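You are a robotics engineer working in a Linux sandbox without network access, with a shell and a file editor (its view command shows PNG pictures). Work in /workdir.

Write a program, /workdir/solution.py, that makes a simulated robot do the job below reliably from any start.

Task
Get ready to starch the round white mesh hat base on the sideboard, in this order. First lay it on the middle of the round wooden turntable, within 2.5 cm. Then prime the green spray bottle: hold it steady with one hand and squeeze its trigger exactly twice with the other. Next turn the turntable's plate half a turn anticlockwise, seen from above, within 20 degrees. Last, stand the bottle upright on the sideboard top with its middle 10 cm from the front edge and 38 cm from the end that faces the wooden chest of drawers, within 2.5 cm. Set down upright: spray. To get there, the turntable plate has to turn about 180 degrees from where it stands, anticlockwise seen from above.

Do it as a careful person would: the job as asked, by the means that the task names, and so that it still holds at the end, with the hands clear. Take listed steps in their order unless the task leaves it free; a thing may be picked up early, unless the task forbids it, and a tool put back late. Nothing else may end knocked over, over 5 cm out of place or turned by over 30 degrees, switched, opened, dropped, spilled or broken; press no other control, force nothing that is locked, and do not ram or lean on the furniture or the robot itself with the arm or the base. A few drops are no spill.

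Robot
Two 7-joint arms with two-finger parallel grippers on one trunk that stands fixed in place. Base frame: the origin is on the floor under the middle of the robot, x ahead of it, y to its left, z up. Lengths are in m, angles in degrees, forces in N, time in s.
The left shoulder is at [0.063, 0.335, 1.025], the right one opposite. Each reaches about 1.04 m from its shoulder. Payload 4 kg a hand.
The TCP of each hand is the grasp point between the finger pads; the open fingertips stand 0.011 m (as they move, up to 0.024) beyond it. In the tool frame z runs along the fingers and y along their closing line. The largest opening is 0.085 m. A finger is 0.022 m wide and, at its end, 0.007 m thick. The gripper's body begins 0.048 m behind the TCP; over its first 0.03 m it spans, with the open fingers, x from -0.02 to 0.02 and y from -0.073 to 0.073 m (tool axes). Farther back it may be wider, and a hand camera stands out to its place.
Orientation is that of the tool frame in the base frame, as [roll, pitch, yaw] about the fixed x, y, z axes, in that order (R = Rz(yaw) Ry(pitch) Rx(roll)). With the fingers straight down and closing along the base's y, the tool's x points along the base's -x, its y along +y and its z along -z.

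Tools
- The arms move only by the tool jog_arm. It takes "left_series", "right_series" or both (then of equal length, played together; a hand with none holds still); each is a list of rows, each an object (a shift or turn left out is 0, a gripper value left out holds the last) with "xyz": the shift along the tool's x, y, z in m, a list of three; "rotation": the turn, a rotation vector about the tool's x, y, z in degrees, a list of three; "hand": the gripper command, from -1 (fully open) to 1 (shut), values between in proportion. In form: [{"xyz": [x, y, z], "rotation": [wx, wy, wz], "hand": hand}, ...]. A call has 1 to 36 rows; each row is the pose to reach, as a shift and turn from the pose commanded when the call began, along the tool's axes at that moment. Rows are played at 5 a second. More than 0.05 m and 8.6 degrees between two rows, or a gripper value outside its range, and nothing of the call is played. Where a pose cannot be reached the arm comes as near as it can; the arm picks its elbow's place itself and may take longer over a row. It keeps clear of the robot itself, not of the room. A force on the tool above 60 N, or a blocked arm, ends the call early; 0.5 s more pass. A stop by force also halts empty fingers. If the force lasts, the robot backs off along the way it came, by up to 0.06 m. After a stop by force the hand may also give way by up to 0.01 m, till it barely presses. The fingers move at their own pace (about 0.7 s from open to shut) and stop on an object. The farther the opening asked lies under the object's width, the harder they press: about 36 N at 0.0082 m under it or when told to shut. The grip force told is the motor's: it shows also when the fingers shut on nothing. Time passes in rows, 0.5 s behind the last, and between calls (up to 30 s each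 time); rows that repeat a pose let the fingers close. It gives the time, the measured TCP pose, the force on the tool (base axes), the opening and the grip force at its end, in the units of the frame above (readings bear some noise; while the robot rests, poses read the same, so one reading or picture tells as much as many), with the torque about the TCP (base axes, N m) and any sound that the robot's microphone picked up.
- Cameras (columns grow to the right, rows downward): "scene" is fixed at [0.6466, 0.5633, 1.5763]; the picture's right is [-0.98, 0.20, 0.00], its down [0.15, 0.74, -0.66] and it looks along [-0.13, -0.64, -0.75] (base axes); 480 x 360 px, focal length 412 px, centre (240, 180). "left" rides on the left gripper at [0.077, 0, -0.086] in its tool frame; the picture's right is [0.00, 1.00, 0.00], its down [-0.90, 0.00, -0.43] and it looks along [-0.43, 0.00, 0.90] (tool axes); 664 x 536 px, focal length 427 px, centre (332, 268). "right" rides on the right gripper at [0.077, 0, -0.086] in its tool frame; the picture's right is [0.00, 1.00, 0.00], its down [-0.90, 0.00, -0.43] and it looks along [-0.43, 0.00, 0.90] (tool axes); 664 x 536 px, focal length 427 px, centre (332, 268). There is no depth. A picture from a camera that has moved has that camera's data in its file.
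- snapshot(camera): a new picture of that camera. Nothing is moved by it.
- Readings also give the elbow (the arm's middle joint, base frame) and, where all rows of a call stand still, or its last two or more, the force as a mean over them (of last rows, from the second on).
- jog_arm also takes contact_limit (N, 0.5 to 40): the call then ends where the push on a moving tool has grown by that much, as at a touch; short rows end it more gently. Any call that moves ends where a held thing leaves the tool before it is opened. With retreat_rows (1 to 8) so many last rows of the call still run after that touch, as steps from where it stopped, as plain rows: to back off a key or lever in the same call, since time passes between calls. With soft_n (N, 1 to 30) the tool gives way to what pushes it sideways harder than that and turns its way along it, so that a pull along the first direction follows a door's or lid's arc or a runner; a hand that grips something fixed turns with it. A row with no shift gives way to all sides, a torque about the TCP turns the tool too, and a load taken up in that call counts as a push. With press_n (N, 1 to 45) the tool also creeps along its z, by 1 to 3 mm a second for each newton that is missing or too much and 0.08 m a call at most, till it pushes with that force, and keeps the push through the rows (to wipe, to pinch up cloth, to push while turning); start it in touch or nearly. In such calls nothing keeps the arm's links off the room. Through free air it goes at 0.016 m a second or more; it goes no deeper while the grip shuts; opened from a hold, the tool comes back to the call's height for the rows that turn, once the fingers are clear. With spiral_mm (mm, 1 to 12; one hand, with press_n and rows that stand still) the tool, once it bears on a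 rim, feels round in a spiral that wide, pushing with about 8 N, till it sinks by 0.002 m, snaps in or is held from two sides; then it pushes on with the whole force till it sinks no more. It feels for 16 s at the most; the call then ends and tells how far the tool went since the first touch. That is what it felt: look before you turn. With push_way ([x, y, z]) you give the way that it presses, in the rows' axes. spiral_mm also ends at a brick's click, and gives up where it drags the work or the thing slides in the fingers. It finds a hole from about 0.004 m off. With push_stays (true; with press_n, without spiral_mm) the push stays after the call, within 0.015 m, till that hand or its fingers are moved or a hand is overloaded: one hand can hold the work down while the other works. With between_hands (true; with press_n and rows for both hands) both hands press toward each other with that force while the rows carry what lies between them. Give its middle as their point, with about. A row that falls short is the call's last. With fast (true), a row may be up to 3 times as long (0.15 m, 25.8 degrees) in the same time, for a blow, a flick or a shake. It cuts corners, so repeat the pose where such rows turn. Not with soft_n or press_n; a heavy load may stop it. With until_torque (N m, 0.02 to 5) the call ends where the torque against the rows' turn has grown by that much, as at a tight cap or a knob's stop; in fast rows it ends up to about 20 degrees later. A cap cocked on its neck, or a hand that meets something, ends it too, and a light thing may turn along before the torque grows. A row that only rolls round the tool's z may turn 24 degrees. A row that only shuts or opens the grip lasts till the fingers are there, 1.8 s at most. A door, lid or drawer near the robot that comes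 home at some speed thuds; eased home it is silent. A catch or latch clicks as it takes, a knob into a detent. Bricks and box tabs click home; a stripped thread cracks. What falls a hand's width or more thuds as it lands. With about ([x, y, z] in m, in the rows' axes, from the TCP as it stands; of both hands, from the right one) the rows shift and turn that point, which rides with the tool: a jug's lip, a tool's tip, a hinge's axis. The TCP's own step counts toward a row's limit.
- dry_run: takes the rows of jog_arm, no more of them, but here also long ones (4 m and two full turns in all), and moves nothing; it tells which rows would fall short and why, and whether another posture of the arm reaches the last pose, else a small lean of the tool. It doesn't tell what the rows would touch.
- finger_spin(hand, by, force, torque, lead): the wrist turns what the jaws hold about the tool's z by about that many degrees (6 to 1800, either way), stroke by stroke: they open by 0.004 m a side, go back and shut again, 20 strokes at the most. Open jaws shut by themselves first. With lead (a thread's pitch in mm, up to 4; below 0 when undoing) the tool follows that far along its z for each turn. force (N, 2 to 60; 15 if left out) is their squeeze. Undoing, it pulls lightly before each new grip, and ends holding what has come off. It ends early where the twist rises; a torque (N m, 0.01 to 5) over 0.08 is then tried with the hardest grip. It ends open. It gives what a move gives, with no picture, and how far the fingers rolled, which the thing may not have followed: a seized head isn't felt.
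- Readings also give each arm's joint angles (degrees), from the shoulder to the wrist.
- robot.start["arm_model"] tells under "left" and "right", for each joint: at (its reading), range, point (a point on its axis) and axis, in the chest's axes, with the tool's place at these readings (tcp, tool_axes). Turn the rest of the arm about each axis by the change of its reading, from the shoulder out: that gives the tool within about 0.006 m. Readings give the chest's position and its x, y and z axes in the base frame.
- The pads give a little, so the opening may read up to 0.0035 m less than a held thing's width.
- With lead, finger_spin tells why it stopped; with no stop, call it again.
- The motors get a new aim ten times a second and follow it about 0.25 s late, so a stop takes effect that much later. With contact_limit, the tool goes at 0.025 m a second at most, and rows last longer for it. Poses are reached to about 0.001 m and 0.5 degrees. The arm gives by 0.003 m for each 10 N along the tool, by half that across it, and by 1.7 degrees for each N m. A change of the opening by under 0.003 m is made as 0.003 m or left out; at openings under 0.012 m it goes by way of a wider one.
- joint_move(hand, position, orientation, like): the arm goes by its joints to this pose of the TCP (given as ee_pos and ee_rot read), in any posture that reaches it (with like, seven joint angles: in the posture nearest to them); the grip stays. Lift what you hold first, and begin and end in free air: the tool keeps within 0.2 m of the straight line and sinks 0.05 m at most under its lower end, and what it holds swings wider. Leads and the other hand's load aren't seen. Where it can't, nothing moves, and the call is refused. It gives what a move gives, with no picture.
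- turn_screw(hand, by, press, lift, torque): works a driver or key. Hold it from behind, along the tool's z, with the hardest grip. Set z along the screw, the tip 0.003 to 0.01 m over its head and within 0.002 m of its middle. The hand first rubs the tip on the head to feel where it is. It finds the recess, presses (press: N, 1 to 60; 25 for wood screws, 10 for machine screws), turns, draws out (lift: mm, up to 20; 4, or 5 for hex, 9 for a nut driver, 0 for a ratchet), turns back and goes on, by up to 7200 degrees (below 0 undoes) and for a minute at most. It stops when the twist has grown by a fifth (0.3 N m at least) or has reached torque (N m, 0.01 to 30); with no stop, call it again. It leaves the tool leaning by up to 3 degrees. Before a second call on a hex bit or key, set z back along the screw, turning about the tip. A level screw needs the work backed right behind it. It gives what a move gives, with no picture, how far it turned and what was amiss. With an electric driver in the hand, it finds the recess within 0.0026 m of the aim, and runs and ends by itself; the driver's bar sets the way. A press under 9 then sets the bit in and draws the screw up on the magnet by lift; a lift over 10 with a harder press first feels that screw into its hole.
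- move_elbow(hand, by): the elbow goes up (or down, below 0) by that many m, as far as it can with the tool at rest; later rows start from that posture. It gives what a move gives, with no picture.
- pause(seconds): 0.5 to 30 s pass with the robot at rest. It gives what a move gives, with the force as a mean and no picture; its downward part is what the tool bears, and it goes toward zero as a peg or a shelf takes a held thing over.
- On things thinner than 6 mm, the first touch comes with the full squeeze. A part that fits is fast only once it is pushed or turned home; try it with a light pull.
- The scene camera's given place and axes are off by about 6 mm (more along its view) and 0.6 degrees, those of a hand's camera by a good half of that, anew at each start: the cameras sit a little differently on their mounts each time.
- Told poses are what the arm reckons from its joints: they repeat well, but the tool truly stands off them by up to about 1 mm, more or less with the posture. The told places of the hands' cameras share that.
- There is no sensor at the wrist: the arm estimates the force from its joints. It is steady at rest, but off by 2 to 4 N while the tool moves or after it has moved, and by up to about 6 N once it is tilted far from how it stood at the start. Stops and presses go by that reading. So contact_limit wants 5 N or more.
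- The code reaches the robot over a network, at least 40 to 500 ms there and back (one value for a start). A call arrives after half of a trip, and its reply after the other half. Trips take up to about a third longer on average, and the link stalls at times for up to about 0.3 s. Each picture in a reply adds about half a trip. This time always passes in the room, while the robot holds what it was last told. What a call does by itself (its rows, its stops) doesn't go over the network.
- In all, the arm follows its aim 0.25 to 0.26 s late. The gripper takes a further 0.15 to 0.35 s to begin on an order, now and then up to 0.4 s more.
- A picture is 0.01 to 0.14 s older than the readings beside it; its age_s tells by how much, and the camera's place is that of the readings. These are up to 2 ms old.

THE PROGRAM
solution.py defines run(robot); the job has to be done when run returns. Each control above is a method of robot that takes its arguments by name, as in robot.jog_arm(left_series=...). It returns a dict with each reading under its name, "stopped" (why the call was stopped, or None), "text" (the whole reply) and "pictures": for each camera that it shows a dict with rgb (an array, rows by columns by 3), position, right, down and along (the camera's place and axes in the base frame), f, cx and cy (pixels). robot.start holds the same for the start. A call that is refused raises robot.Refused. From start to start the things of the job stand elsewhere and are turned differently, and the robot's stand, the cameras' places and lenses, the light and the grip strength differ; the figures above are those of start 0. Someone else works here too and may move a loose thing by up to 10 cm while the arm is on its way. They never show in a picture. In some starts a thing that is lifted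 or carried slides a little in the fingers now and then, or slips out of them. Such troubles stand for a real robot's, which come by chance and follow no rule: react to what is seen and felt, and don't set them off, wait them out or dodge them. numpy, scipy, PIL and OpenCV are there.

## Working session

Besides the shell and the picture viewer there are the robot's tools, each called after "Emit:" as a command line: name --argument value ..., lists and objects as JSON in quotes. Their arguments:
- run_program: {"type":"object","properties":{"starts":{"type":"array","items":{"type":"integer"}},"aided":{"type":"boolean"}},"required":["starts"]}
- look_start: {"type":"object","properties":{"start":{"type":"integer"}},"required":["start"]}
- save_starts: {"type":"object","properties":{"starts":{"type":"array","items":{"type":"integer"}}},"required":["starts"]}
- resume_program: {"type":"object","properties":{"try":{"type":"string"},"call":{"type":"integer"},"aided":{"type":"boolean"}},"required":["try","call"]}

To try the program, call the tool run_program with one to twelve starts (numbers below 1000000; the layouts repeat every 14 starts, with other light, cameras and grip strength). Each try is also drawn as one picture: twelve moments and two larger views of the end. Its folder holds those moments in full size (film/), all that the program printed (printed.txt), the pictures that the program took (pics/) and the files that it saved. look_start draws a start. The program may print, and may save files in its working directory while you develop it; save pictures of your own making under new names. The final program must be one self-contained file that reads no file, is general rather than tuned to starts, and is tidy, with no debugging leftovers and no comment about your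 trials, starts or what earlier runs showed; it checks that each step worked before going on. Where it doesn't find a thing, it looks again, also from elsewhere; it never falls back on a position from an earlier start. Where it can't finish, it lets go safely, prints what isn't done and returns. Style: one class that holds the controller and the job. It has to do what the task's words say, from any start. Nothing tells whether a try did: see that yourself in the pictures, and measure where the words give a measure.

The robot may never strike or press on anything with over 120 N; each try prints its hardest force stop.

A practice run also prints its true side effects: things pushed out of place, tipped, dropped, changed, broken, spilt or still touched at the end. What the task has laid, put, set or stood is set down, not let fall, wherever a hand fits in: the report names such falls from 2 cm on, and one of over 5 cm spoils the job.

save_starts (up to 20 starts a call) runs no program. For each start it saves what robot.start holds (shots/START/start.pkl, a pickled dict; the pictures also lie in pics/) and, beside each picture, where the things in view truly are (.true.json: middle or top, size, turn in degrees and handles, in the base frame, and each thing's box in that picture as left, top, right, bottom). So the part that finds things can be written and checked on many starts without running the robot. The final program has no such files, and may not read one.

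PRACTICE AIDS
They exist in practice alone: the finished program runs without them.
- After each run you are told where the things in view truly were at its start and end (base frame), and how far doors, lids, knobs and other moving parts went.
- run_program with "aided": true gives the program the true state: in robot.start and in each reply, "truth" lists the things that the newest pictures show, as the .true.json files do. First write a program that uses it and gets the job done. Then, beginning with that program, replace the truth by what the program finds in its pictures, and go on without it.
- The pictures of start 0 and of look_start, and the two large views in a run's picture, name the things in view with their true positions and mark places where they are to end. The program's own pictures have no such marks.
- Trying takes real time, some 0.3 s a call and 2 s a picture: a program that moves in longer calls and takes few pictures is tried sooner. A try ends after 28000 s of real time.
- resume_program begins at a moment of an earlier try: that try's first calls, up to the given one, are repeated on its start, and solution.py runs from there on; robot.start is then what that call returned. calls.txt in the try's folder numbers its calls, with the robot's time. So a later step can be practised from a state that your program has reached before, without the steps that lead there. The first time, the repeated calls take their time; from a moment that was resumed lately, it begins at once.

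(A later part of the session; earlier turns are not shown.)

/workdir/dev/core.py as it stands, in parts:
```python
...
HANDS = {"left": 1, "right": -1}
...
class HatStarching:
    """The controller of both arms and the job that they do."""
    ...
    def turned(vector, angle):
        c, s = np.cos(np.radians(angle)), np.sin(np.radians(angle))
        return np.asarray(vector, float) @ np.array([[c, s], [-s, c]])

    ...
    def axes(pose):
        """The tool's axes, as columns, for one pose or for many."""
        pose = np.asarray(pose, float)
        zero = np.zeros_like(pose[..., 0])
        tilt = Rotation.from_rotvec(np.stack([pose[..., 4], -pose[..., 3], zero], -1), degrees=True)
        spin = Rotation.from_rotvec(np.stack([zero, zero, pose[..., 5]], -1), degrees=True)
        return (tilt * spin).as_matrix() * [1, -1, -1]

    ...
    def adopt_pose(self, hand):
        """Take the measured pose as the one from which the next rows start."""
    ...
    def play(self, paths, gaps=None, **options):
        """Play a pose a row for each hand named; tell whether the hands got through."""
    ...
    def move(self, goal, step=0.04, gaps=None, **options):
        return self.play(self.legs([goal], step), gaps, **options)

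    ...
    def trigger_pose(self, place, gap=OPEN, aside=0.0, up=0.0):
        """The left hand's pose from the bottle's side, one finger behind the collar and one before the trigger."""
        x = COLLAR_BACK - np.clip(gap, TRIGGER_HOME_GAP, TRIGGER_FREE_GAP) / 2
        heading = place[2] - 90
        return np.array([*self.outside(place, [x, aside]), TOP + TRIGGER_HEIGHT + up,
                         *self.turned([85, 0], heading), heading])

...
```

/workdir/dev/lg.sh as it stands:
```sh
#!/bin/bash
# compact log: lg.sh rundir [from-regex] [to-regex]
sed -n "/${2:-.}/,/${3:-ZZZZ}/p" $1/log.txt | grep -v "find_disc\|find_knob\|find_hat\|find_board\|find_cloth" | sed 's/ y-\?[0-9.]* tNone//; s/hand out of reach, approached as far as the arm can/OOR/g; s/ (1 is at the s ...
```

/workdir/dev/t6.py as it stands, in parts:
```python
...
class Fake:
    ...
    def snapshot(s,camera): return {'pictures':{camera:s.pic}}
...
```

View /workdir/runs/013_start1/film.png

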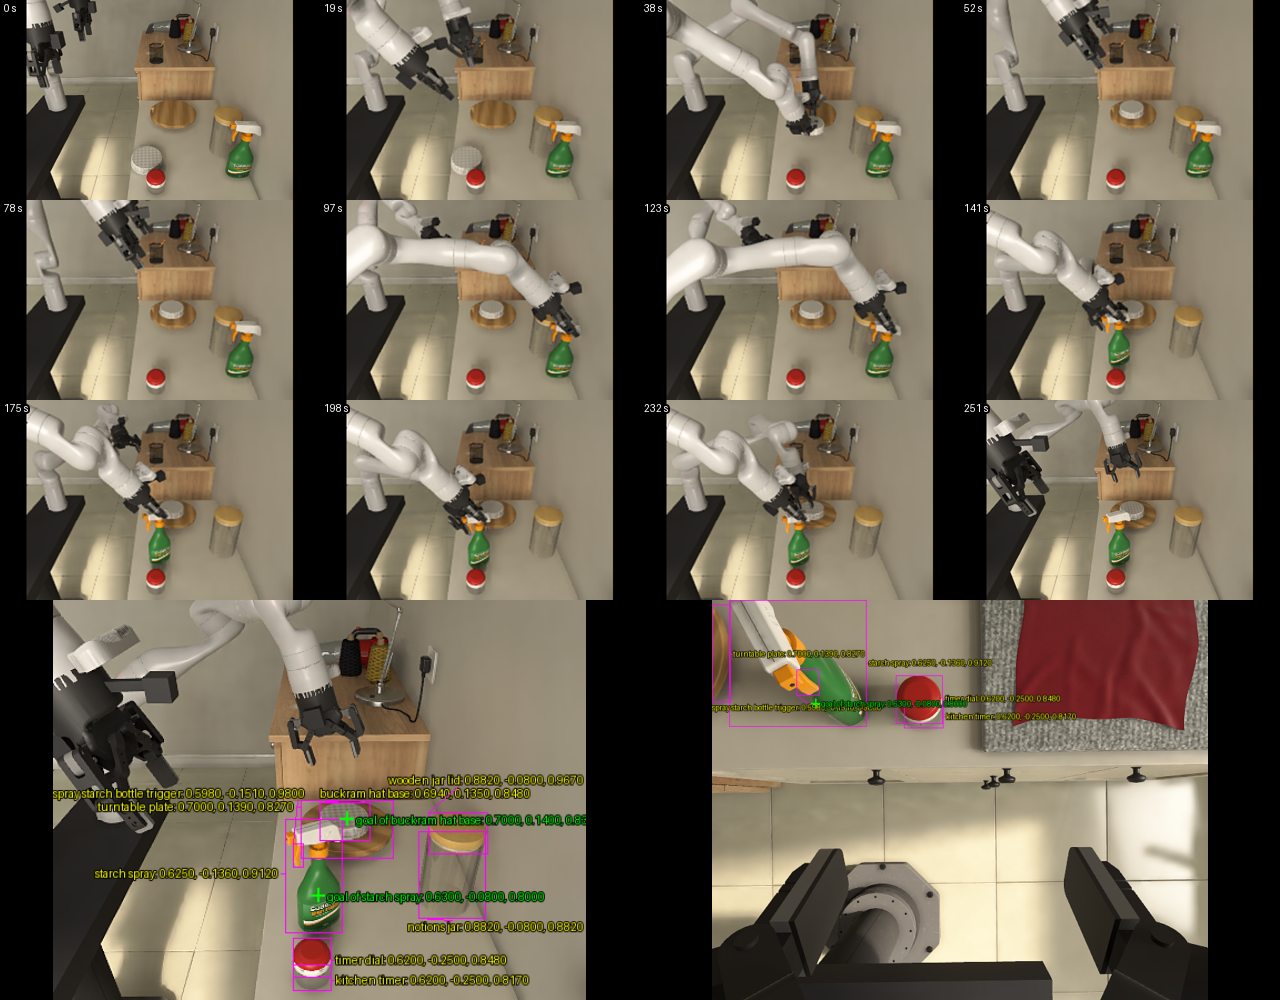

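```bash
cd /workdir; W=200 dev/lg.sh runs/013_start2 lay_hat | sed 's/ P\[[^]]*\]//; s/B\[[^S]*S/S/' | head -42; echo; W=200 dev/lg.sh runs/013_start5 lay_hat | sed 's/ P\[[^]]*\]//; s/B\[[^S]*S/S/' | head -16; for s in 4 6; do W=260 dev/lg.sh runs/013_start$s plan_pinch reach_hat | sed 's/ P\[[^]]*\]//; s/ S\[.*//'| head -9; done
```

```text
[35 58s] lay_hat -> None 
[35 58s] plan_priming -> [0.59, -0.086, 28.0] 
[35 58s] plan_grip -> (0 38) 
[36 67s] play -> True l [0.46, 0.229, 1.1204] F[4.0, -3.6, -1.3] g0.0851/0 q[83, -48, 67, 134, 5, 10, 42] r [0.743, -0.15, 1.1169] F[0.7, 0.7, 1.8] g0.0651/0 q[38, 32, 32, 65, -6, 50, -16]
      pic call 37 left S[0.815, -0.156, 0.912] y0.0 t0 [-0.0, -0.0]
      pic call 38 right S[0.815, -0.156, 0.912] y0.0 t0 [-0.0, -0.0]
[38 67s] find_bottle -> [0.823, -0.154, -0.142] (0.7446 0.5419)
[38 67s] look_at_bottle -> 0.002128 
[39 69s] play -> True r [0.7991, -0.1531, 1.062] F[0.2, 0.6, 2.1] g0.0651/0 q[30, 40, 27, 60, -11, 46, -10]
[40 72s] play -> True r [0.8234, -0.1539, 1.0143] F[-0.4, 0.0, 2.3] g0.0651/0 q[28, 45, 25, 59, -12, 41, -10]
      pic call 41 left S[0.815, -0.156, 0.912] y0.0 t0 [-0.0, -0.0]
[41 72s] find_bottle -> [0.823, -0.154, -6.7] (0.7546)
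[42 76s] play -> True r [0.8232, -0.1538, 1.0149] F[-0.8, -0.2, 2.3] g0.0241/44 q[28, 45, 25, 59, -12, 41, -10]
[42 76s] take_bottle -> True 
[42 76s] plan_bottle_way -> arr(28, 3) 
[43 77s] play -> True r [0.823, -0.1533, 1.0251] F[1.1, 0.8, -3.8] g0.0241/44 q[28, 45, 25, 58, -12, 43, -10]
[45 84s] play -> True r [0.5897, -0.0857, 1.026] F[1.5, 0.0, 5.4] g0.0241/44 q[29, 17, 7, 104, -14, 22, 16]
      !! call 46 jog_arm stopped in row 4 (right hand): the force on the tool changed by as much as was asked; the commanded pose now lies on the row's line, as far along as the tool got {'stopped in 
[46 86s] play -> False r [0.5895, -0.0861, 1.0259] F[-0.1, 0.2, 3.0] g0.0241/44 q[28, 16, 7, 104, -14, 22, 17]
[46 86s] carry_bottle -> True 
[47 90s] play -> True l [0.5111, 0.0304, 1.0522] F[4.3, -2.1, -0.7] g0.0851/0 q[135, -69, 98, 134, 20, -28, 54]
[48 91s] play -> True l [0.5295, -0.0045, 0.9626] F[3.8, -2.9, -0.8] g0.0851/0 q[144, -83, 109, 130, 27, -34, 63]
      pic call 49 left S[0.594, -0.085, 0.913] y27.0 t1 [-0.0, -0.0]
[49 91s] find_bottle -> [0.602, -0.085, 23.543] (0.8189)
[50 93s] play -> True l [0.5675, -0.0524, 0.9623] F[2.3, -2.5, -1.1] g0.0851/0 q[151, -82, 108, 121, 25, -32, 62]
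[51 96s] play -> True l [0.5881, -0.0922, 0.9617] F[1.8, -1.8, -0.9] g0.0851/0 q[157, -82, 108, 115, 23, -32, 61]
[51 96s] reach_trigger -> [0.602, -0.085, 28.0] 
      !! call 52 jog_arm None {'heard': 'click, click'}
[52 101s] play -> True l [0.5936, -0.0871, 0.9615] F[2.4, -0.4, -0.6] g0.0522/37 q[156, -83, 108, 114, 24, -31, 61]
      pic call 53 left S[0.593, -0.087, 0.913] y28.0 t1 [20.0, -0.0]
[54 104s] play -> True l [0.588, -0.0915, 0.9619] F[3.9, -1.7, -1.1] g0.0851/0 q[157, -83, 108, 115, 23, -31, 61]
[54 104s] squeeze -> 0.0522 
      !! call 55 jog_arm None {'heard': 'click, click'}
[55 109s] play -> True l [0.5942, -0.0875, 0.9615] F[2.4, 1.0, -2.5] g0.0522/37 q[156, -83, 108, 114, 24, -31, 61]
      pic call 56 left S[0.593, -0.087, 0.913] y28.0 t1 [20.0, -0.0]
[57 113s] play -> True l [0.588, -0.0917, 0.9618] F[3.8, -2.5, -1.0] g0.0851/0 q[157, -83, 108, 115, 24, -32, 61]
[57 113s] squeeze -> 0.0522 
[58 115s] play -> True l [0.551, -0.0215, 0.9692] F[4.8, -3.7, -1.6] g0.0851/0 q[146, -82, 107, 126, 26, -32, 61]
[58 115s] prime_bottle -> None 
[60 121s] play -> True l [0.5896, 0.1907, 1.1207] F[1.1, -1.0, -0.6] g0.0851/0 q[159, -14, 130, 90, 30, 53, -38]
      pic call 61 left S[0.592, -0.085, 0.913] y28.0 t0 [-0.0, -0.0]
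[61 121s] look_at_knob -> True 

[35 58s] lay_hat -> None 
[35 58s] plan_priming -> [0.635, -0.131, 28.0] 
[35 58s] plan_grip -> (0 38) 
[36 67s] play -> True l [0.5051, 0.1843, 1.12] F[0.6, -1.0, 1.1] g0.0848/0 q[13, 5, 32, 127, -88, 62, 127] r [0.8192, -0.2932, 1.1158] F[0.0, 0.1, -0.6] g0.0653/0 q[160, -47, 118, 53, 61, 65, -34]
      pic call 37 left S[0.889, -0.295, 0.912] y0.0 t0 [-0.0, -0.0]
      pic call 38 right S[0.889, -0.295, 0.912] y0.0 t0 [-0.0, -0.0]
[38 67s] find_bottle -> [0.899, -0.297, -0.658] (0.5986 0.5734)
[38 67s] look_at_bottle -> 0.004224 
[39 69s] play -> True r [0.8749, -0.2971, 1.0614] F[-0.9, -0.2, 0.5] g0.0653/0 q[164, -57, 118, 44, 63, 62, -25]
[40 72s] play -> True r [0.8993, -0.2967, 1.0136] F[-0.2, 0.7, 1.2] g0.0653/0 q[165, -61, 121, 42, 64, 58, -25]
      pic call 41 left S[0.889, -0.295, 0.912] y0.0 t0 [-0.0, -0.0]
[41 72s] find_bottle -> [0.891, -0.287, -15.859] (0.6658)
[42 76s] play -> True r [0.8992, -0.2974, 1.0142] F[0.0, 0.4, 1.0] g0.0653/0 q[165, -61, 121, 42, 64, 58, -25]
[43 78s] play -> True r [0.8188, -0.2974, 1.1165] F[-1.0, 0.5, -1.4] g0.0653/0 q[158, -48, 116, 54, 59, 64, -29]
[43 78s] take_bottle -> False 
[44 83s] play -> True l [0.5798, 0.2201, 1.2002] F[-1.0, -2.0, -0.8] g0.0848/0 q[30, 8, 16, 78, 6, 63, -16] r [0.5795, -0.1196, 1.2] F[-0.5, 0.3, -0.5] g0.0852/0 q[164, -23, 110, 73, 46, 78, -50]
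[7 10s] plan_pinch -> ([0.591, 0.026, 20.0] 12 [0.701, 0.193, 0.0]) 
[9 23s] play -> True l [0.5566, 0.1065, 0.9226] F[-0.3, 0.1, -0.5] g0.0000/22 q[-9, 30, -37, 106, 18, 24, 35] r [0.6166, -0.057, 0.9225] F[-0.8, 0.9, -0.7] g0.0000/22 q[20, 42, 13, 76, -41, 61, 118]
      pic call 10 left B[0.589, 0.024, 0.814] y177.0 t0
      pic call 11 right B[0.589, 0.024, 0.814] y177.0 t0
[11 23s] look_at_hat -> 0.004145 
[12 25s] play -> True l [0.5564, 0.102, 0.8928] F[0.0, 2.2, 1.0] g0.0000/22 q[-6, 33, -34, 108, 20, 19, 33] r [0.6167, -0.0605, 0.8931] F[-0.7, 1.6, -2.1] g0.0000/22 q[20, 44, 13, 78, -43, 58, 122]
      !! call 13 jog_arm stopped in row 11 (right hand): the force on the tool changed by as much as was asked; the commanded pose now lies on the row's line, as far along as the tool got {'stopped in row 11 (right hand)': "the force on the tool changed by as 
[13 28s] play -> False l [0.5573, 0.1025, 0.8527] F[-1.8, 2.7, 0.5] g0.0000/22 q[-2, 36, -28, 110, 22, 12, 31] r [0.6169, -0.0616, 0.8535] F[-0.6, 0.8, -0.5] g0.0000/22 q[19, 46, 11, 80, -44, 53, 125]
[13 28s] reach_hat -> False 
[7 10s] plan_pinch -> ([0.592, -0.054, 0.0] 12 [0.699, 0.136, 0.0]) 
[9 23s] play -> True l [0.5871, 0.0327, 0.9226] F[-1.3, 1.1, 0.5] g0.0000/16 q[3, 37, -28, 90, -4, 35, 70] r [0.5871, -0.1409, 0.9223] F[0.0, -1.9, 1.2] g0.0000/16 q[-7, 33, -22, 95, -17, 39, 92]
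      pic call 10 left B[0.593, -0.049, 0.814] y-172.0 t0
      pic call 11 right B[0.593, -0.049, 0.814] y-172.0 t0
[11 23s] look_at_hat -> 0.002897 
[12 24s] play -> True l [0.5887, 0.0349, 0.8929] F[-1.7, 1.5, 0.2] g0.0000/16 q[2, 40, -28, 92, -3, 31, 71] r [0.5891, -0.1382, 0.8926] F[-1.1, -0.4, -0.6] g0.0000/16 q[-7, 36, -23, 96, -16, 34, 93]
      !! call 13 jog_arm stopped in row 11 (right hand): the force on the tool changed by as much as was asked; the commanded pose now lies on the row's line, as far along as the tool got {'stopped in row 11 (right hand)': "the force on the tool changed by as 
[13 27s] play -> False l [0.5892, 0.0351, 0.8521] F[-1.8, 0.4, 1.8] g0.0000/17 q[3, 44, -27, 94, -2, 25, 72] r [0.5895, -0.139, 0.8543] F[-0.1, -1.1, 2.6] g0.0000/16 q[-8, 40, -23, 98, -16, 29, 95]
[13 27s] reach_hat -> False 
```

```bash
cd /workdir; grep -o "heard[^,]*,\?[^,]*" runs/013_start1/log.txt; sed -n '49,54p' runs/013_start2/calls.txt | cut -c1-200; for s in 4 6; do W=330 dev/lg.sh runs/013_start$s 'call 13 ' lay_hat | sed 's/ P\[[^]]*\]//; s/ S\[.*//'| grep -v "^\[.*play -> True" | head -16; done; grep "call 13 " runs/013_start4/log.txt
```

```text
heard': 'click', 'hardest press of base
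heard': 'click', 'hardest press of base
49 91.2 s snapshot
50 93.4 s jog_arm
51 96.2 s jog_arm
52 100.9 s jog_arm
53 101.2 s snapshot
54 104.3 s jog_arm
      !! call 13 jog_arm stopped in row 11 (right hand): the force on the tool changed by as much as was asked; the commanded pose now lies on the row's line, as far along as the tool got {'stopped in row 11 (right hand)': "the force on the tool changed by as much as was asked; the commanded pose now lies on the row's line, as f
[13 28s] play -> False l [0.5573, 0.1025, 0.8527] F[-1.8, 2.7, 0.5] g0.0000/22 q[-2, 36, -28, 110, 22, 12, 31] r [0.6169, -0.0616, 0.8535] F[-0.6, 0.8, -0.5] g0.0000/22 q[19, 46, 11, 80, -44, 53, 125]
[13 28s] reach_hat -> False 
      pic call 16 left B[0.6, -0.05, 0.814] y173.0 t0
      pic call 17 right B[0.6, -0.05, 0.814] y173.0 t0
      pic call 19 left B[0.6, -0.05, 0.814] y173.0 t0
      pic call 20 right B[0.6, -0.05, 0.814] y173.0 t0
[20 38s] find_bottle -> [0.89, -0.146, 0.81] (0.3784 0.831 0.7867 0.8013)
[20 38s] read_views -> None board=[0.531, 0.352, 0.0] plate=[0.701, 0.193] knob=-178.1 hat=[0.601, -0.049, 0.8] bottle=[0.89, -0.146, 0.81] jar=[0.892, -0.029] timer=[0.619, -0.199] cloth_edge=-0.65
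[20 38s] plan_pinch -> ([0.601, -0.049, -30.0] 12 [0.701, 0.193, 0.0]) 
      pic call 23 left B[0.6, -0.05, 0.814] y173.0 t0
      pic call 24 right B[0.6, -0.05, 0.814] y173.0 t0
[24 51s] look_at_hat -> 0.002766 
      pic call 27 left B[0.6, -0.05, 0.814] y173.0 t0
      pic call 28 right B[0.6, -0.05, 0.814] y173.0 t0
[28 56s] look_at_hat -> 0.001411 
      !! call 13 jog_arm stopped in row 11 (right hand): the force on the tool changed by as much as was asked; the commanded pose now lies on the row's line, as far along as the tool got {'stopped in row 11 (right hand)': "the force on the tool changed by as much as was asked; the commanded pose now lies on the row's line, as f
[13 27s] play -> False l [0.5892, 0.0351, 0.8521] F[-1.8, 0.4, 1.8] g0.0000/17 q[3, 44, -27, 94, -2, 25, 72] r [0.5895, -0.139, 0.8543] F[-0.1, -1.1, 2.6] g0.0000/16 q[-8, 40, -23, 98, -16, 29, 95]
[13 27s] reach_hat -> False 
      pic call 16 left B[0.629, -0.109, 0.814] y-173.0 t0
      pic call 17 right B[0.629, -0.109, 0.814] y-173.0 t0
      pic call 19 left B[0.629, -0.109, 0.814] y-173.0 t0
      pic call 20 right B[0.629, -0.109, 0.814] y-173.0 t0
[20 37s] find_bottle -> [0.724, -0.246, -2.3] (0 0.7755 0.4027 0.7257)
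[20 37s] read_views -> None board=[0.527, 0.296, 0.0] plate=[0.699, 0.136] knob=-179.1 hat=[0.627, -0.114, 0.8] bottle=[0.724, -0.246, -2.3] jar=[0.838, -0.115] timer=[0.616, -0.253] cloth_edge=-0.65
[20 37s] plan_pinch -> ([0.627, -0.114, -30.0] 23 [0.699, 0.136, 0.0]) 
      pic call 23 left B[0.629, -0.109, 0.814] y-173.0 t0
      pic call 24 right B[0.629, -0.109, 0.814] y-173.0 t0
[24 49s] look_at_hat -> 0.002956 
      pic call 27 left B[0.629, -0.109, 0.814] y-173.0 t0
      pic call 28 right B[0.629, -0.109, 0.814] y-173.0 t0
[28 55s] look_at_hat -> 0.001807 
      !! call 13 jog_arm stopped in row 11 (right hand): the force on the tool changed by as much as was asked; the commanded pose now lies on the row's line, as far along as the tool got {'stopped in row 11 (right hand)': "the force on the tool changed by as much as was asked; the commanded pose now lies on the row's line, as far along as the tool got"}
```

```bash
cd /workdir; cat dev/core.py > solution.py; cat >> solution.py <<'E'

def run(robot):
    j=HatStarching(robot); j.aim['left'][5]=-62; j.adopt_pose('left')
    place=np.array([0.602,-0.085,28.0])
    def st(tag,snap=True):
        r=j.reading; now=''
        if snap:
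            T={t['name']:t for t in robot.snapshot(camera='left')['truth']}; now=(T['spray starch bottle trigger']['now'],T['starch spray']['centre'],T['starch spray']['tilt'])
        print(tag,r['left_finger_gap'],r['left_gripper_force'],r.get('heard'),now,r['left_wrist_force'])
    for g in (0.068,0.064,0.060,0.056,0.052,0.047):
        j.play({'left':[j.trigger_pose(place,g)]*2},{'left':g}); st(g)
    for g in (0.052,0.056,0.059,0.062,0.070):
        j.play({'left':[j.trigger_pose(place,g)]*2},{'left':g}); st(g)
    for k in range(3):
        j.play({'left':[j.trigger_pose(place,g) for g in (0.064,0.058,0.052,0.052,0.052)]},{'left':0.047}); st('quick')
        j.play({'left':[j.trigger_pose(place,g) for g in (0.052,0.058,0.064,0.064,0.064)]},{'left':0.072}); st('open',False)
    for k in range(2):
        gs=np.repeat([0.068, 0.064, 0.060, 0.056, 0.052, 0.047, 0.047], 2)
        j.play({'left':[j.trigger_pose(place,g) for g in gs]},{'left':gs}); st('slow')
        j.play({'left':[j.trigger_pose(place,g) for g in (0.052,0.058,0.064,0.064,0.064)]},{'left':0.072}); st('open',False)
E
```

```text
(no output)
```

Emit:
resume_program --try "013_start2" --call 51 --aided true

```text
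start 2: the program ran to its end; ended at 151 s after 37 calls; force stops 0; side effects: starch is still touched; picture: runs/014_start2/film.png
truly, at the start (base frame, m): buckram hat base middle [0.57, -0.043, 0.814], turned -1.0 degrees; turntable top [0.65, 0.19, 0.834], turned -90.0 degrees; starch spray middle [0.815, -0.156, 0.912], turned 0.0 degrees; spray starch bottle trigger middle [0.785, -0.156, 0.98], turned to -0.0 degrees (shut 0.0, open 20.0); turntable plate middle [0.649, 0.19, 0.827], turned to 0.0 degrees (shut 0.0, open 360.0); sideboard top top [0.688, -0.35, 0.8], turned -90.0 degrees; timer dial middle [0.57, -0.2, 0.848], turned to 0.0 degrees (shut 0.0, open 355.0); kitchen timer middle [0.57, -0.2, 0.817], turned -90.0 degrees; wooden jar lid middle [0.79, 0.002, 0.967], turned -90.0 degrees; hook pot middle [0.57, 0.54, 0.999], turned -90.0 degrees; notions jar middle [0.79, 0.002, 0.882], turned -90.0 degrees
truly, at the end (base frame, m): buckram hat base middle [0.651, 0.19, 0.848], turned 29.0 degrees; turntable top [0.65, 0.19, 0.834], turned -90.0 degrees; starch spray middle [0.593, -0.084, 0.913], turned 28.0 degrees; spray starch bottle trigger middle [0.566, -0.098, 0.981], turned to -0.0 degrees (shut 0.0, open 20.0); turntable plate middle [0.649, 0.19, 0.827], turned to -0.0 degrees (shut 0.0, open 360.0); sideboard top top [0.688, -0.35, 0.8], turned -90.0 degrees; timer dial middle [0.57, -0.2, 0.848], turned to 0.0 degrees (shut 0.0, open 355.0); kitchen timer middle [0.57, -0.2, 0.817], turned -90.0 degrees; wooden jar lid middle [0.79, 0.002, 0.967], turned -90.0 degrees; notions jar middle [0.79, 0.002, 0.882], turned -90.0 degrees; lining cloth middle [0.653, -0.474, 0.819], its own corners [[0.536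, -0.335, 0.82], [0.528, -0.589, 0.821], [0.752, -0.604, 0.819], [0.761, -0.35, 0.819]], 100% lying open; iron plug middle [0.887, -0.42, 1.0], turned -90.0 degrees; pressing board middle [0.65, -0.5, 0.809], turned -90.0 degrees
truly, parts that move: spray starch bottle trigger turns from 0 (shut) to 20 (open) degrees: -0 at the start, -0 to 20 on the way, -0 at the end; turntable plate turns from 0 (shut) to 360 (open) degrees: 0 at the start, 0 to 0 on the way, -0 at the end; timer dial turns from 0 (shut) to 355 (open) degrees: 0 at the start, 0 to 0 on the way, 0 at the end; top sideboard drawer slides from 0 (shut) to 308 (open) mm: 0 at the start, 0 to 0 on the way, 0 at the end; left sideboard door turns from 0 (shut) to 108 (open) degrees: 0 at the start, 0 to 0 on the way, 0 at the end; top right chest drawer slides from 0 (shut) to 343 (open) mm: 0 at the start, 0 to 0 on the way, 0 at the end
0.068 0.0684 0.1 None (-0.0, [0.594, -0.085, 0.913], 1) [1.6, -1.8, -1.1]
0.064 0.0648 1.6 None (-0.0, [0.594, -0.085, 0.913], 1) [4.5, -0.3, -1.7]
0.06 0.0596 9.2 None (5.4, [0.593, -0.086, 0.913], 1) [4.5, 1.1, -0.8]
0.056 0.0596 10.0 click (6.8, [0.593, -0.086, 0.913], 1) [3.1, -0.2, -0.7]
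0.052 0.0533 12.4 click (20.0, [0.593, -0.087, 0.913], 1) [2.2, -0.3, -0.6]
0.047 0.0525 41.1 click (20.0, [0.593, -0.086, 0.913], 1) [2.4, 0.0, -1.6]
0.052 0.0555 10.5 click (20.0, [0.593, -0.085, 0.913], 0) [1.6, -0.3, -1.8]
0.056 0.0555 12.2 click (13.4, [0.592, -0.085, 0.913], 0) [7.4, -1.3, -1.4]
0.059 0.0614 7.8 None (2.7, [0.592, -0.084, 0.913], 0) [4.5, -2.4, -0.4]
0.062 0.0625 1.9 click (-0.0, [0.592, -0.084, 0.913], 0) [5.4, -3.3, -2.1]
0.07 0.0703 0.1 None (-0.0, [0.592, -0.084, 0.913], 0) [3.2, -3.0, -1.0]
quick 0.0525 34.1 click (20.0, [0.593, -0.087, 0.913], 1) [1.5, 0.5, -1.7]
open 0.0725 0.1 None  [3.6, -2.1, 0.6]
quick 0.0522 33.3 click (20.0, [0.592, -0.087, 0.913], 1) [3.8, 1.2, -0.7]
open 0.0722 0.1 None  [4.4, -2.8, -1.3]
quick 0.0522 26.5 click (20.0, [0.592, -0.087, 0.913], 1) [2.2, 0.5, -1.5]
open 0.0725 0.1 None  [3.4, -2.8, -1.1]
slow 0.0522 33.1 click, click (20.0, [0.592, -0.087, 0.913], 1) [2.1, -1.0, -1.3]
open 0.0725 0.0 None  [3.0, -2.5, 0.0]
slow 0.0522 26.4 click, click (20.0, [0.592, -0.087, 0.913], 1) [2.4, 0.4, -0.9]
open 0.0722 0.1 None  [4.5, -2.3, 0.7]
```

```bash
cd /workdir; cat dev/core.py > solution.py; cat >> solution.py <<'E'

def run(robot):
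    j=HatStarching(robot)
    for h in HANDS: j.aim[h][5]=0; j.adopt_pose(h)
    def st(tag):
        r=j.reading
        print(tag,'%.1f'%r['time'],[(r[h+'_ee_pos'],np.round(r[h+'_joint angles']).astype(int).tolist(),r[h+'_elbow']) for h in HANDS],{k:v for k,v in r.items() if k not in robot.start},r['stopped'])
    def jm(h,pose,like):
        pose=np.array(pose,float)
        try:
            j.reading=robot.joint_move(hand=h,position=pose[:3].tolist(),orientation=Rotation.from_matrix(j.axes(pose)).as_euler('xyz',degrees=True).tolist(),like=like)
        except robot.Refused as e: print('refused',e)
        j.aim[h][5]=pose[5]; j.adopt_pose(h); st('jm '+h)
    st('start')
    jm('left',[0.58,0.22,1.2,32,0,0],[15,10,0,78,10,63,-20])
    jm('right',[0.58,-0.12,1.2,32,0,0],[25,14,0,71,15,68,-32])
    jm('left',[0.58,0.22,1.2,32,0,0],[15,10,0,78,10,63,-20])
    j.move({'left':np.array([0.62,0.15,1.10,*j.turned([68,0],-70),-70])}); st('watch')
    robot.snapshot(camera='left')
    j.move({'left':j.trigger_pose(np.array([0.59,-0.09,28]),aside=0.14,up=0.09)}); st('trig near')
    j.move({'left':j.trigger_pose(np.array([0.59,-0.09,28]),aside=0.0,up=0.0)}); st('trig near')
    j.move({'left':j.trigger_pose(np.array([0.59,-0.09,28]),aside=0.14,up=0.14)}); st('trig near')
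    j.move({'left':np.array([0.58,0.22,1.2,32,0,0])}); st('home')
    j.reading=robot.move_elbow(hand='left',by=0.2); st('elbow')
    jm('left',[0.58,0.22,1.2,32,0,0],[15,10,0,78,10,63,-20])
E
```

```text
(no output)
```

Emit:
resume_program --try "013_start1" --call 63 --aided true

```text
start 1: the program ran to its end; ended at 133 s after 11 calls; force stops 0; side effects: none; picture: runs/015_start1/film.png
truly, at the start (base frame, m): buckram hat base middle [0.585, -0.141, 0.814], turned -87.0 degrees; turntable top [0.7, 0.14, 0.834], turned -90.0 degrees; starch spray middle [0.899, -0.194, 0.912], turned 0.0 degrees; spray starch bottle trigger middle [0.869, -0.194, 0.98], turned to -0.0 degrees (shut 0.0, open 20.0); turntable plate middle [0.699, 0.14, 0.827], turned to 0.0 degrees (shut 0.0, open 360.0); sideboard top top [0.738, -0.4, 0.8], turned -90.0 degrees; timer dial middle [0.62, -0.25, 0.848], turned to 0.0 degrees (shut 0.0, open 355.0)
truly, at the end (base frame, m): buckram hat base middle [0.693, 0.143, 0.848], turned -58.0 degrees; turntable top [0.7, 0.14, 0.834], turned -90.0 degrees; starch spray middle [0.899, -0.194, 0.912], turned 0.0 degrees; spray starch bottle trigger middle [0.869, -0.194, 0.98], turned to -0.0 degrees (shut 0.0, open 20.0); turntable plate middle [0.699, 0.14, 0.827], turned to -0.0 degrees (shut 0.0, open 360.0); sideboard top top [0.738, -0.4, 0.8], turned -90.0 degrees; crochet hook middle [0.631, 0.483, 1.017], turned 5.0 degrees; crochet hook middle [0.63, 0.499, 1.017], turned 5.0 degrees; hook pot middle [0.62, 0.49, 0.999], turned -90.0 degrees; timer dial middle [0.62, -0.25, 0.848], turned to 0.0 degrees (shut 0.0, open 355.0); wooden jar lid middle [0.882, -0.08, 0.967], turned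 -90.0 degrees; kitchen timer middle [0.62, -0.25, 0.817], turned -90.0 degrees; desk lamp plug middle [0.937, 0.48, 1.12], turned -90.0 degrees
truly, parts that move: spray starch bottle trigger turns from 0 (shut) to 20 (open) degrees: -0 at the start, -0 to -0 on the way, -0 at the end; turntable plate turns from 0 (shut) to 360 (open) degrees: 0 at the start, 0 to 0 on the way, -0 at the end; timer dial turns from 0 (shut) to 355 (open) degrees: 0 at the start, 0 to 0 on the way, 0 at the end; top sideboard drawer slides from 0 (shut) to 308 (open) mm: 0 at the start, 0 to 0 on the way, 0 at the end; left sideboard door turns from 0 (shut) to 108 (open) degrees: 0 at the start, 0 to 0 on the way, 0 at the end; top right chest drawer slides from 0 (shut) to 343 (open) mm: 0 at the start, 0 to 0 on the way, 0 at the end
start 106.9 [([0.5599, 0.1202, 1.2202], [141, -7, 96, 95, 53, 52, -64], [0.1029, 0.3491, 1.4429]), ([0.5595, -0.2393, 1.2207], [72, -10, 44, 103, 42, 42, -47], [0.0449, -0.397, 1.4401])] {} None
jm left 113.3 [([0.5798, 0.2198, 1.2004], [18, 8, 0, 78, 10, 64, -19], [0.118, 0.3168, 1.441]), ([0.5595, -0.2394, 1.2207], [72, -10, 44, 103, 42, 42, -47], [0.0449, -0.397, 1.4401])] {} None
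jm right 116.3 [([0.5796, 0.2201, 1.2003], [18, 8, 1, 78, 10, 64, -19], [0.118, 0.3168, 1.441]), ([0.5801, -0.1197, 1.1998], [29, 14, -2, 71, 18, 68, -33], [0.1508, -0.286, 1.433])] {} None
jm left 117.1 [([0.5796, 0.22, 1.2002], [18, 8, 1, 78, 10, 64, -19], [0.118, 0.3168, 1.441]), ([0.58, -0.1196, 1.2001], [29, 14, -2, 71, 18, 68, -33], [0.1508, -0.286, 1.433])] {} None
watch 121.3 [([0.6209, 0.1503, 1.1], [-26, 32, -23, 93, -67, 61, 116], [0.256, 0.4321, 1.3829]), ([0.58, -0.1196, 1.2001], [29, 14, -2, 71, 18, 68, -33], [0.1508, -0.286, 1.433])] {"left joints allow a turn about the tool's z of": [60.0, -290.0]} None
trig near 123.2 [([0.512, 0.0266, 1.0517], [-10, 35, -22, 132, -123, 66, 174], [0.2921, 0.379, 1.3719]), ([0.5801, -0.1194, 1.2], [29, 14, -2, 71, 18, 68, -33], [0.1508, -0.286, 1.433])] {"left joints allow a turn about the tool's z of": [0.0, -360.0]} None
trig near 124.8 [([0.5776, -0.0985, 0.9625], [20, 51, -3, 115, -139, 73, 172], [0.3668, 0.223, 1.2909]), ([0.58, -0.1194, 1.2], [29, 14, -2, 71, 18, 68, -33], [0.1508, -0.286, 1.433])] {"left joints allow a turn about the tool's z of": [80.0, -360.0]} None
trig near 126.4 [([0.5113, 0.0265, 1.1022], [14, 24, 10, 131, -119, 75, 155], [0.226, 0.2949, 1.41]), ([0.58, -0.1197, 1.2001], [29, 14, -2, 71, 18, 68, -33], [0.1508, -0.286, 1.433])] {"left joints allow a turn about the tool's z of": [20.0, -360.0]} None
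home 130.9 [([0.5804, 0.2205, 1.2004], [30, 8, 16, 79, 7, 63, -16], [0.1138, 0.306, 1.4411]), ([0.58, -0.1196, 1.2], [29, 14, -2, 71, 18, 68, -33], [0.1508, -0.286, 1.433])] {"left joints allow a turn about the tool's z of": [190.0, -160.0]} None
elbow 131.8 [([0.5802, 0.2203, 1.2002], [30, 8, 15, 79, 7, 63, -16], [0.1138, 0.306, 1.4411]), ([0.58, -0.1196, 1.2001], [29, 14, -2, 71, 18, 68, -33], [0.1508, -0.286, 1.433])] {'left hand out of reach, approached as far as the arm can': 'row 1'} None
jm left 133.4 [([0.5801, 0.2201, 1.1996], [16, 8, -1, 78, 10, 63, -19], [0.1181, 0.3191, 1.4411]), ([0.58, -0.1196, 1.2001], [29, 14, -2, 71, 18, 68, -33], [0.1508, -0.286, 1.433])] {} None
```

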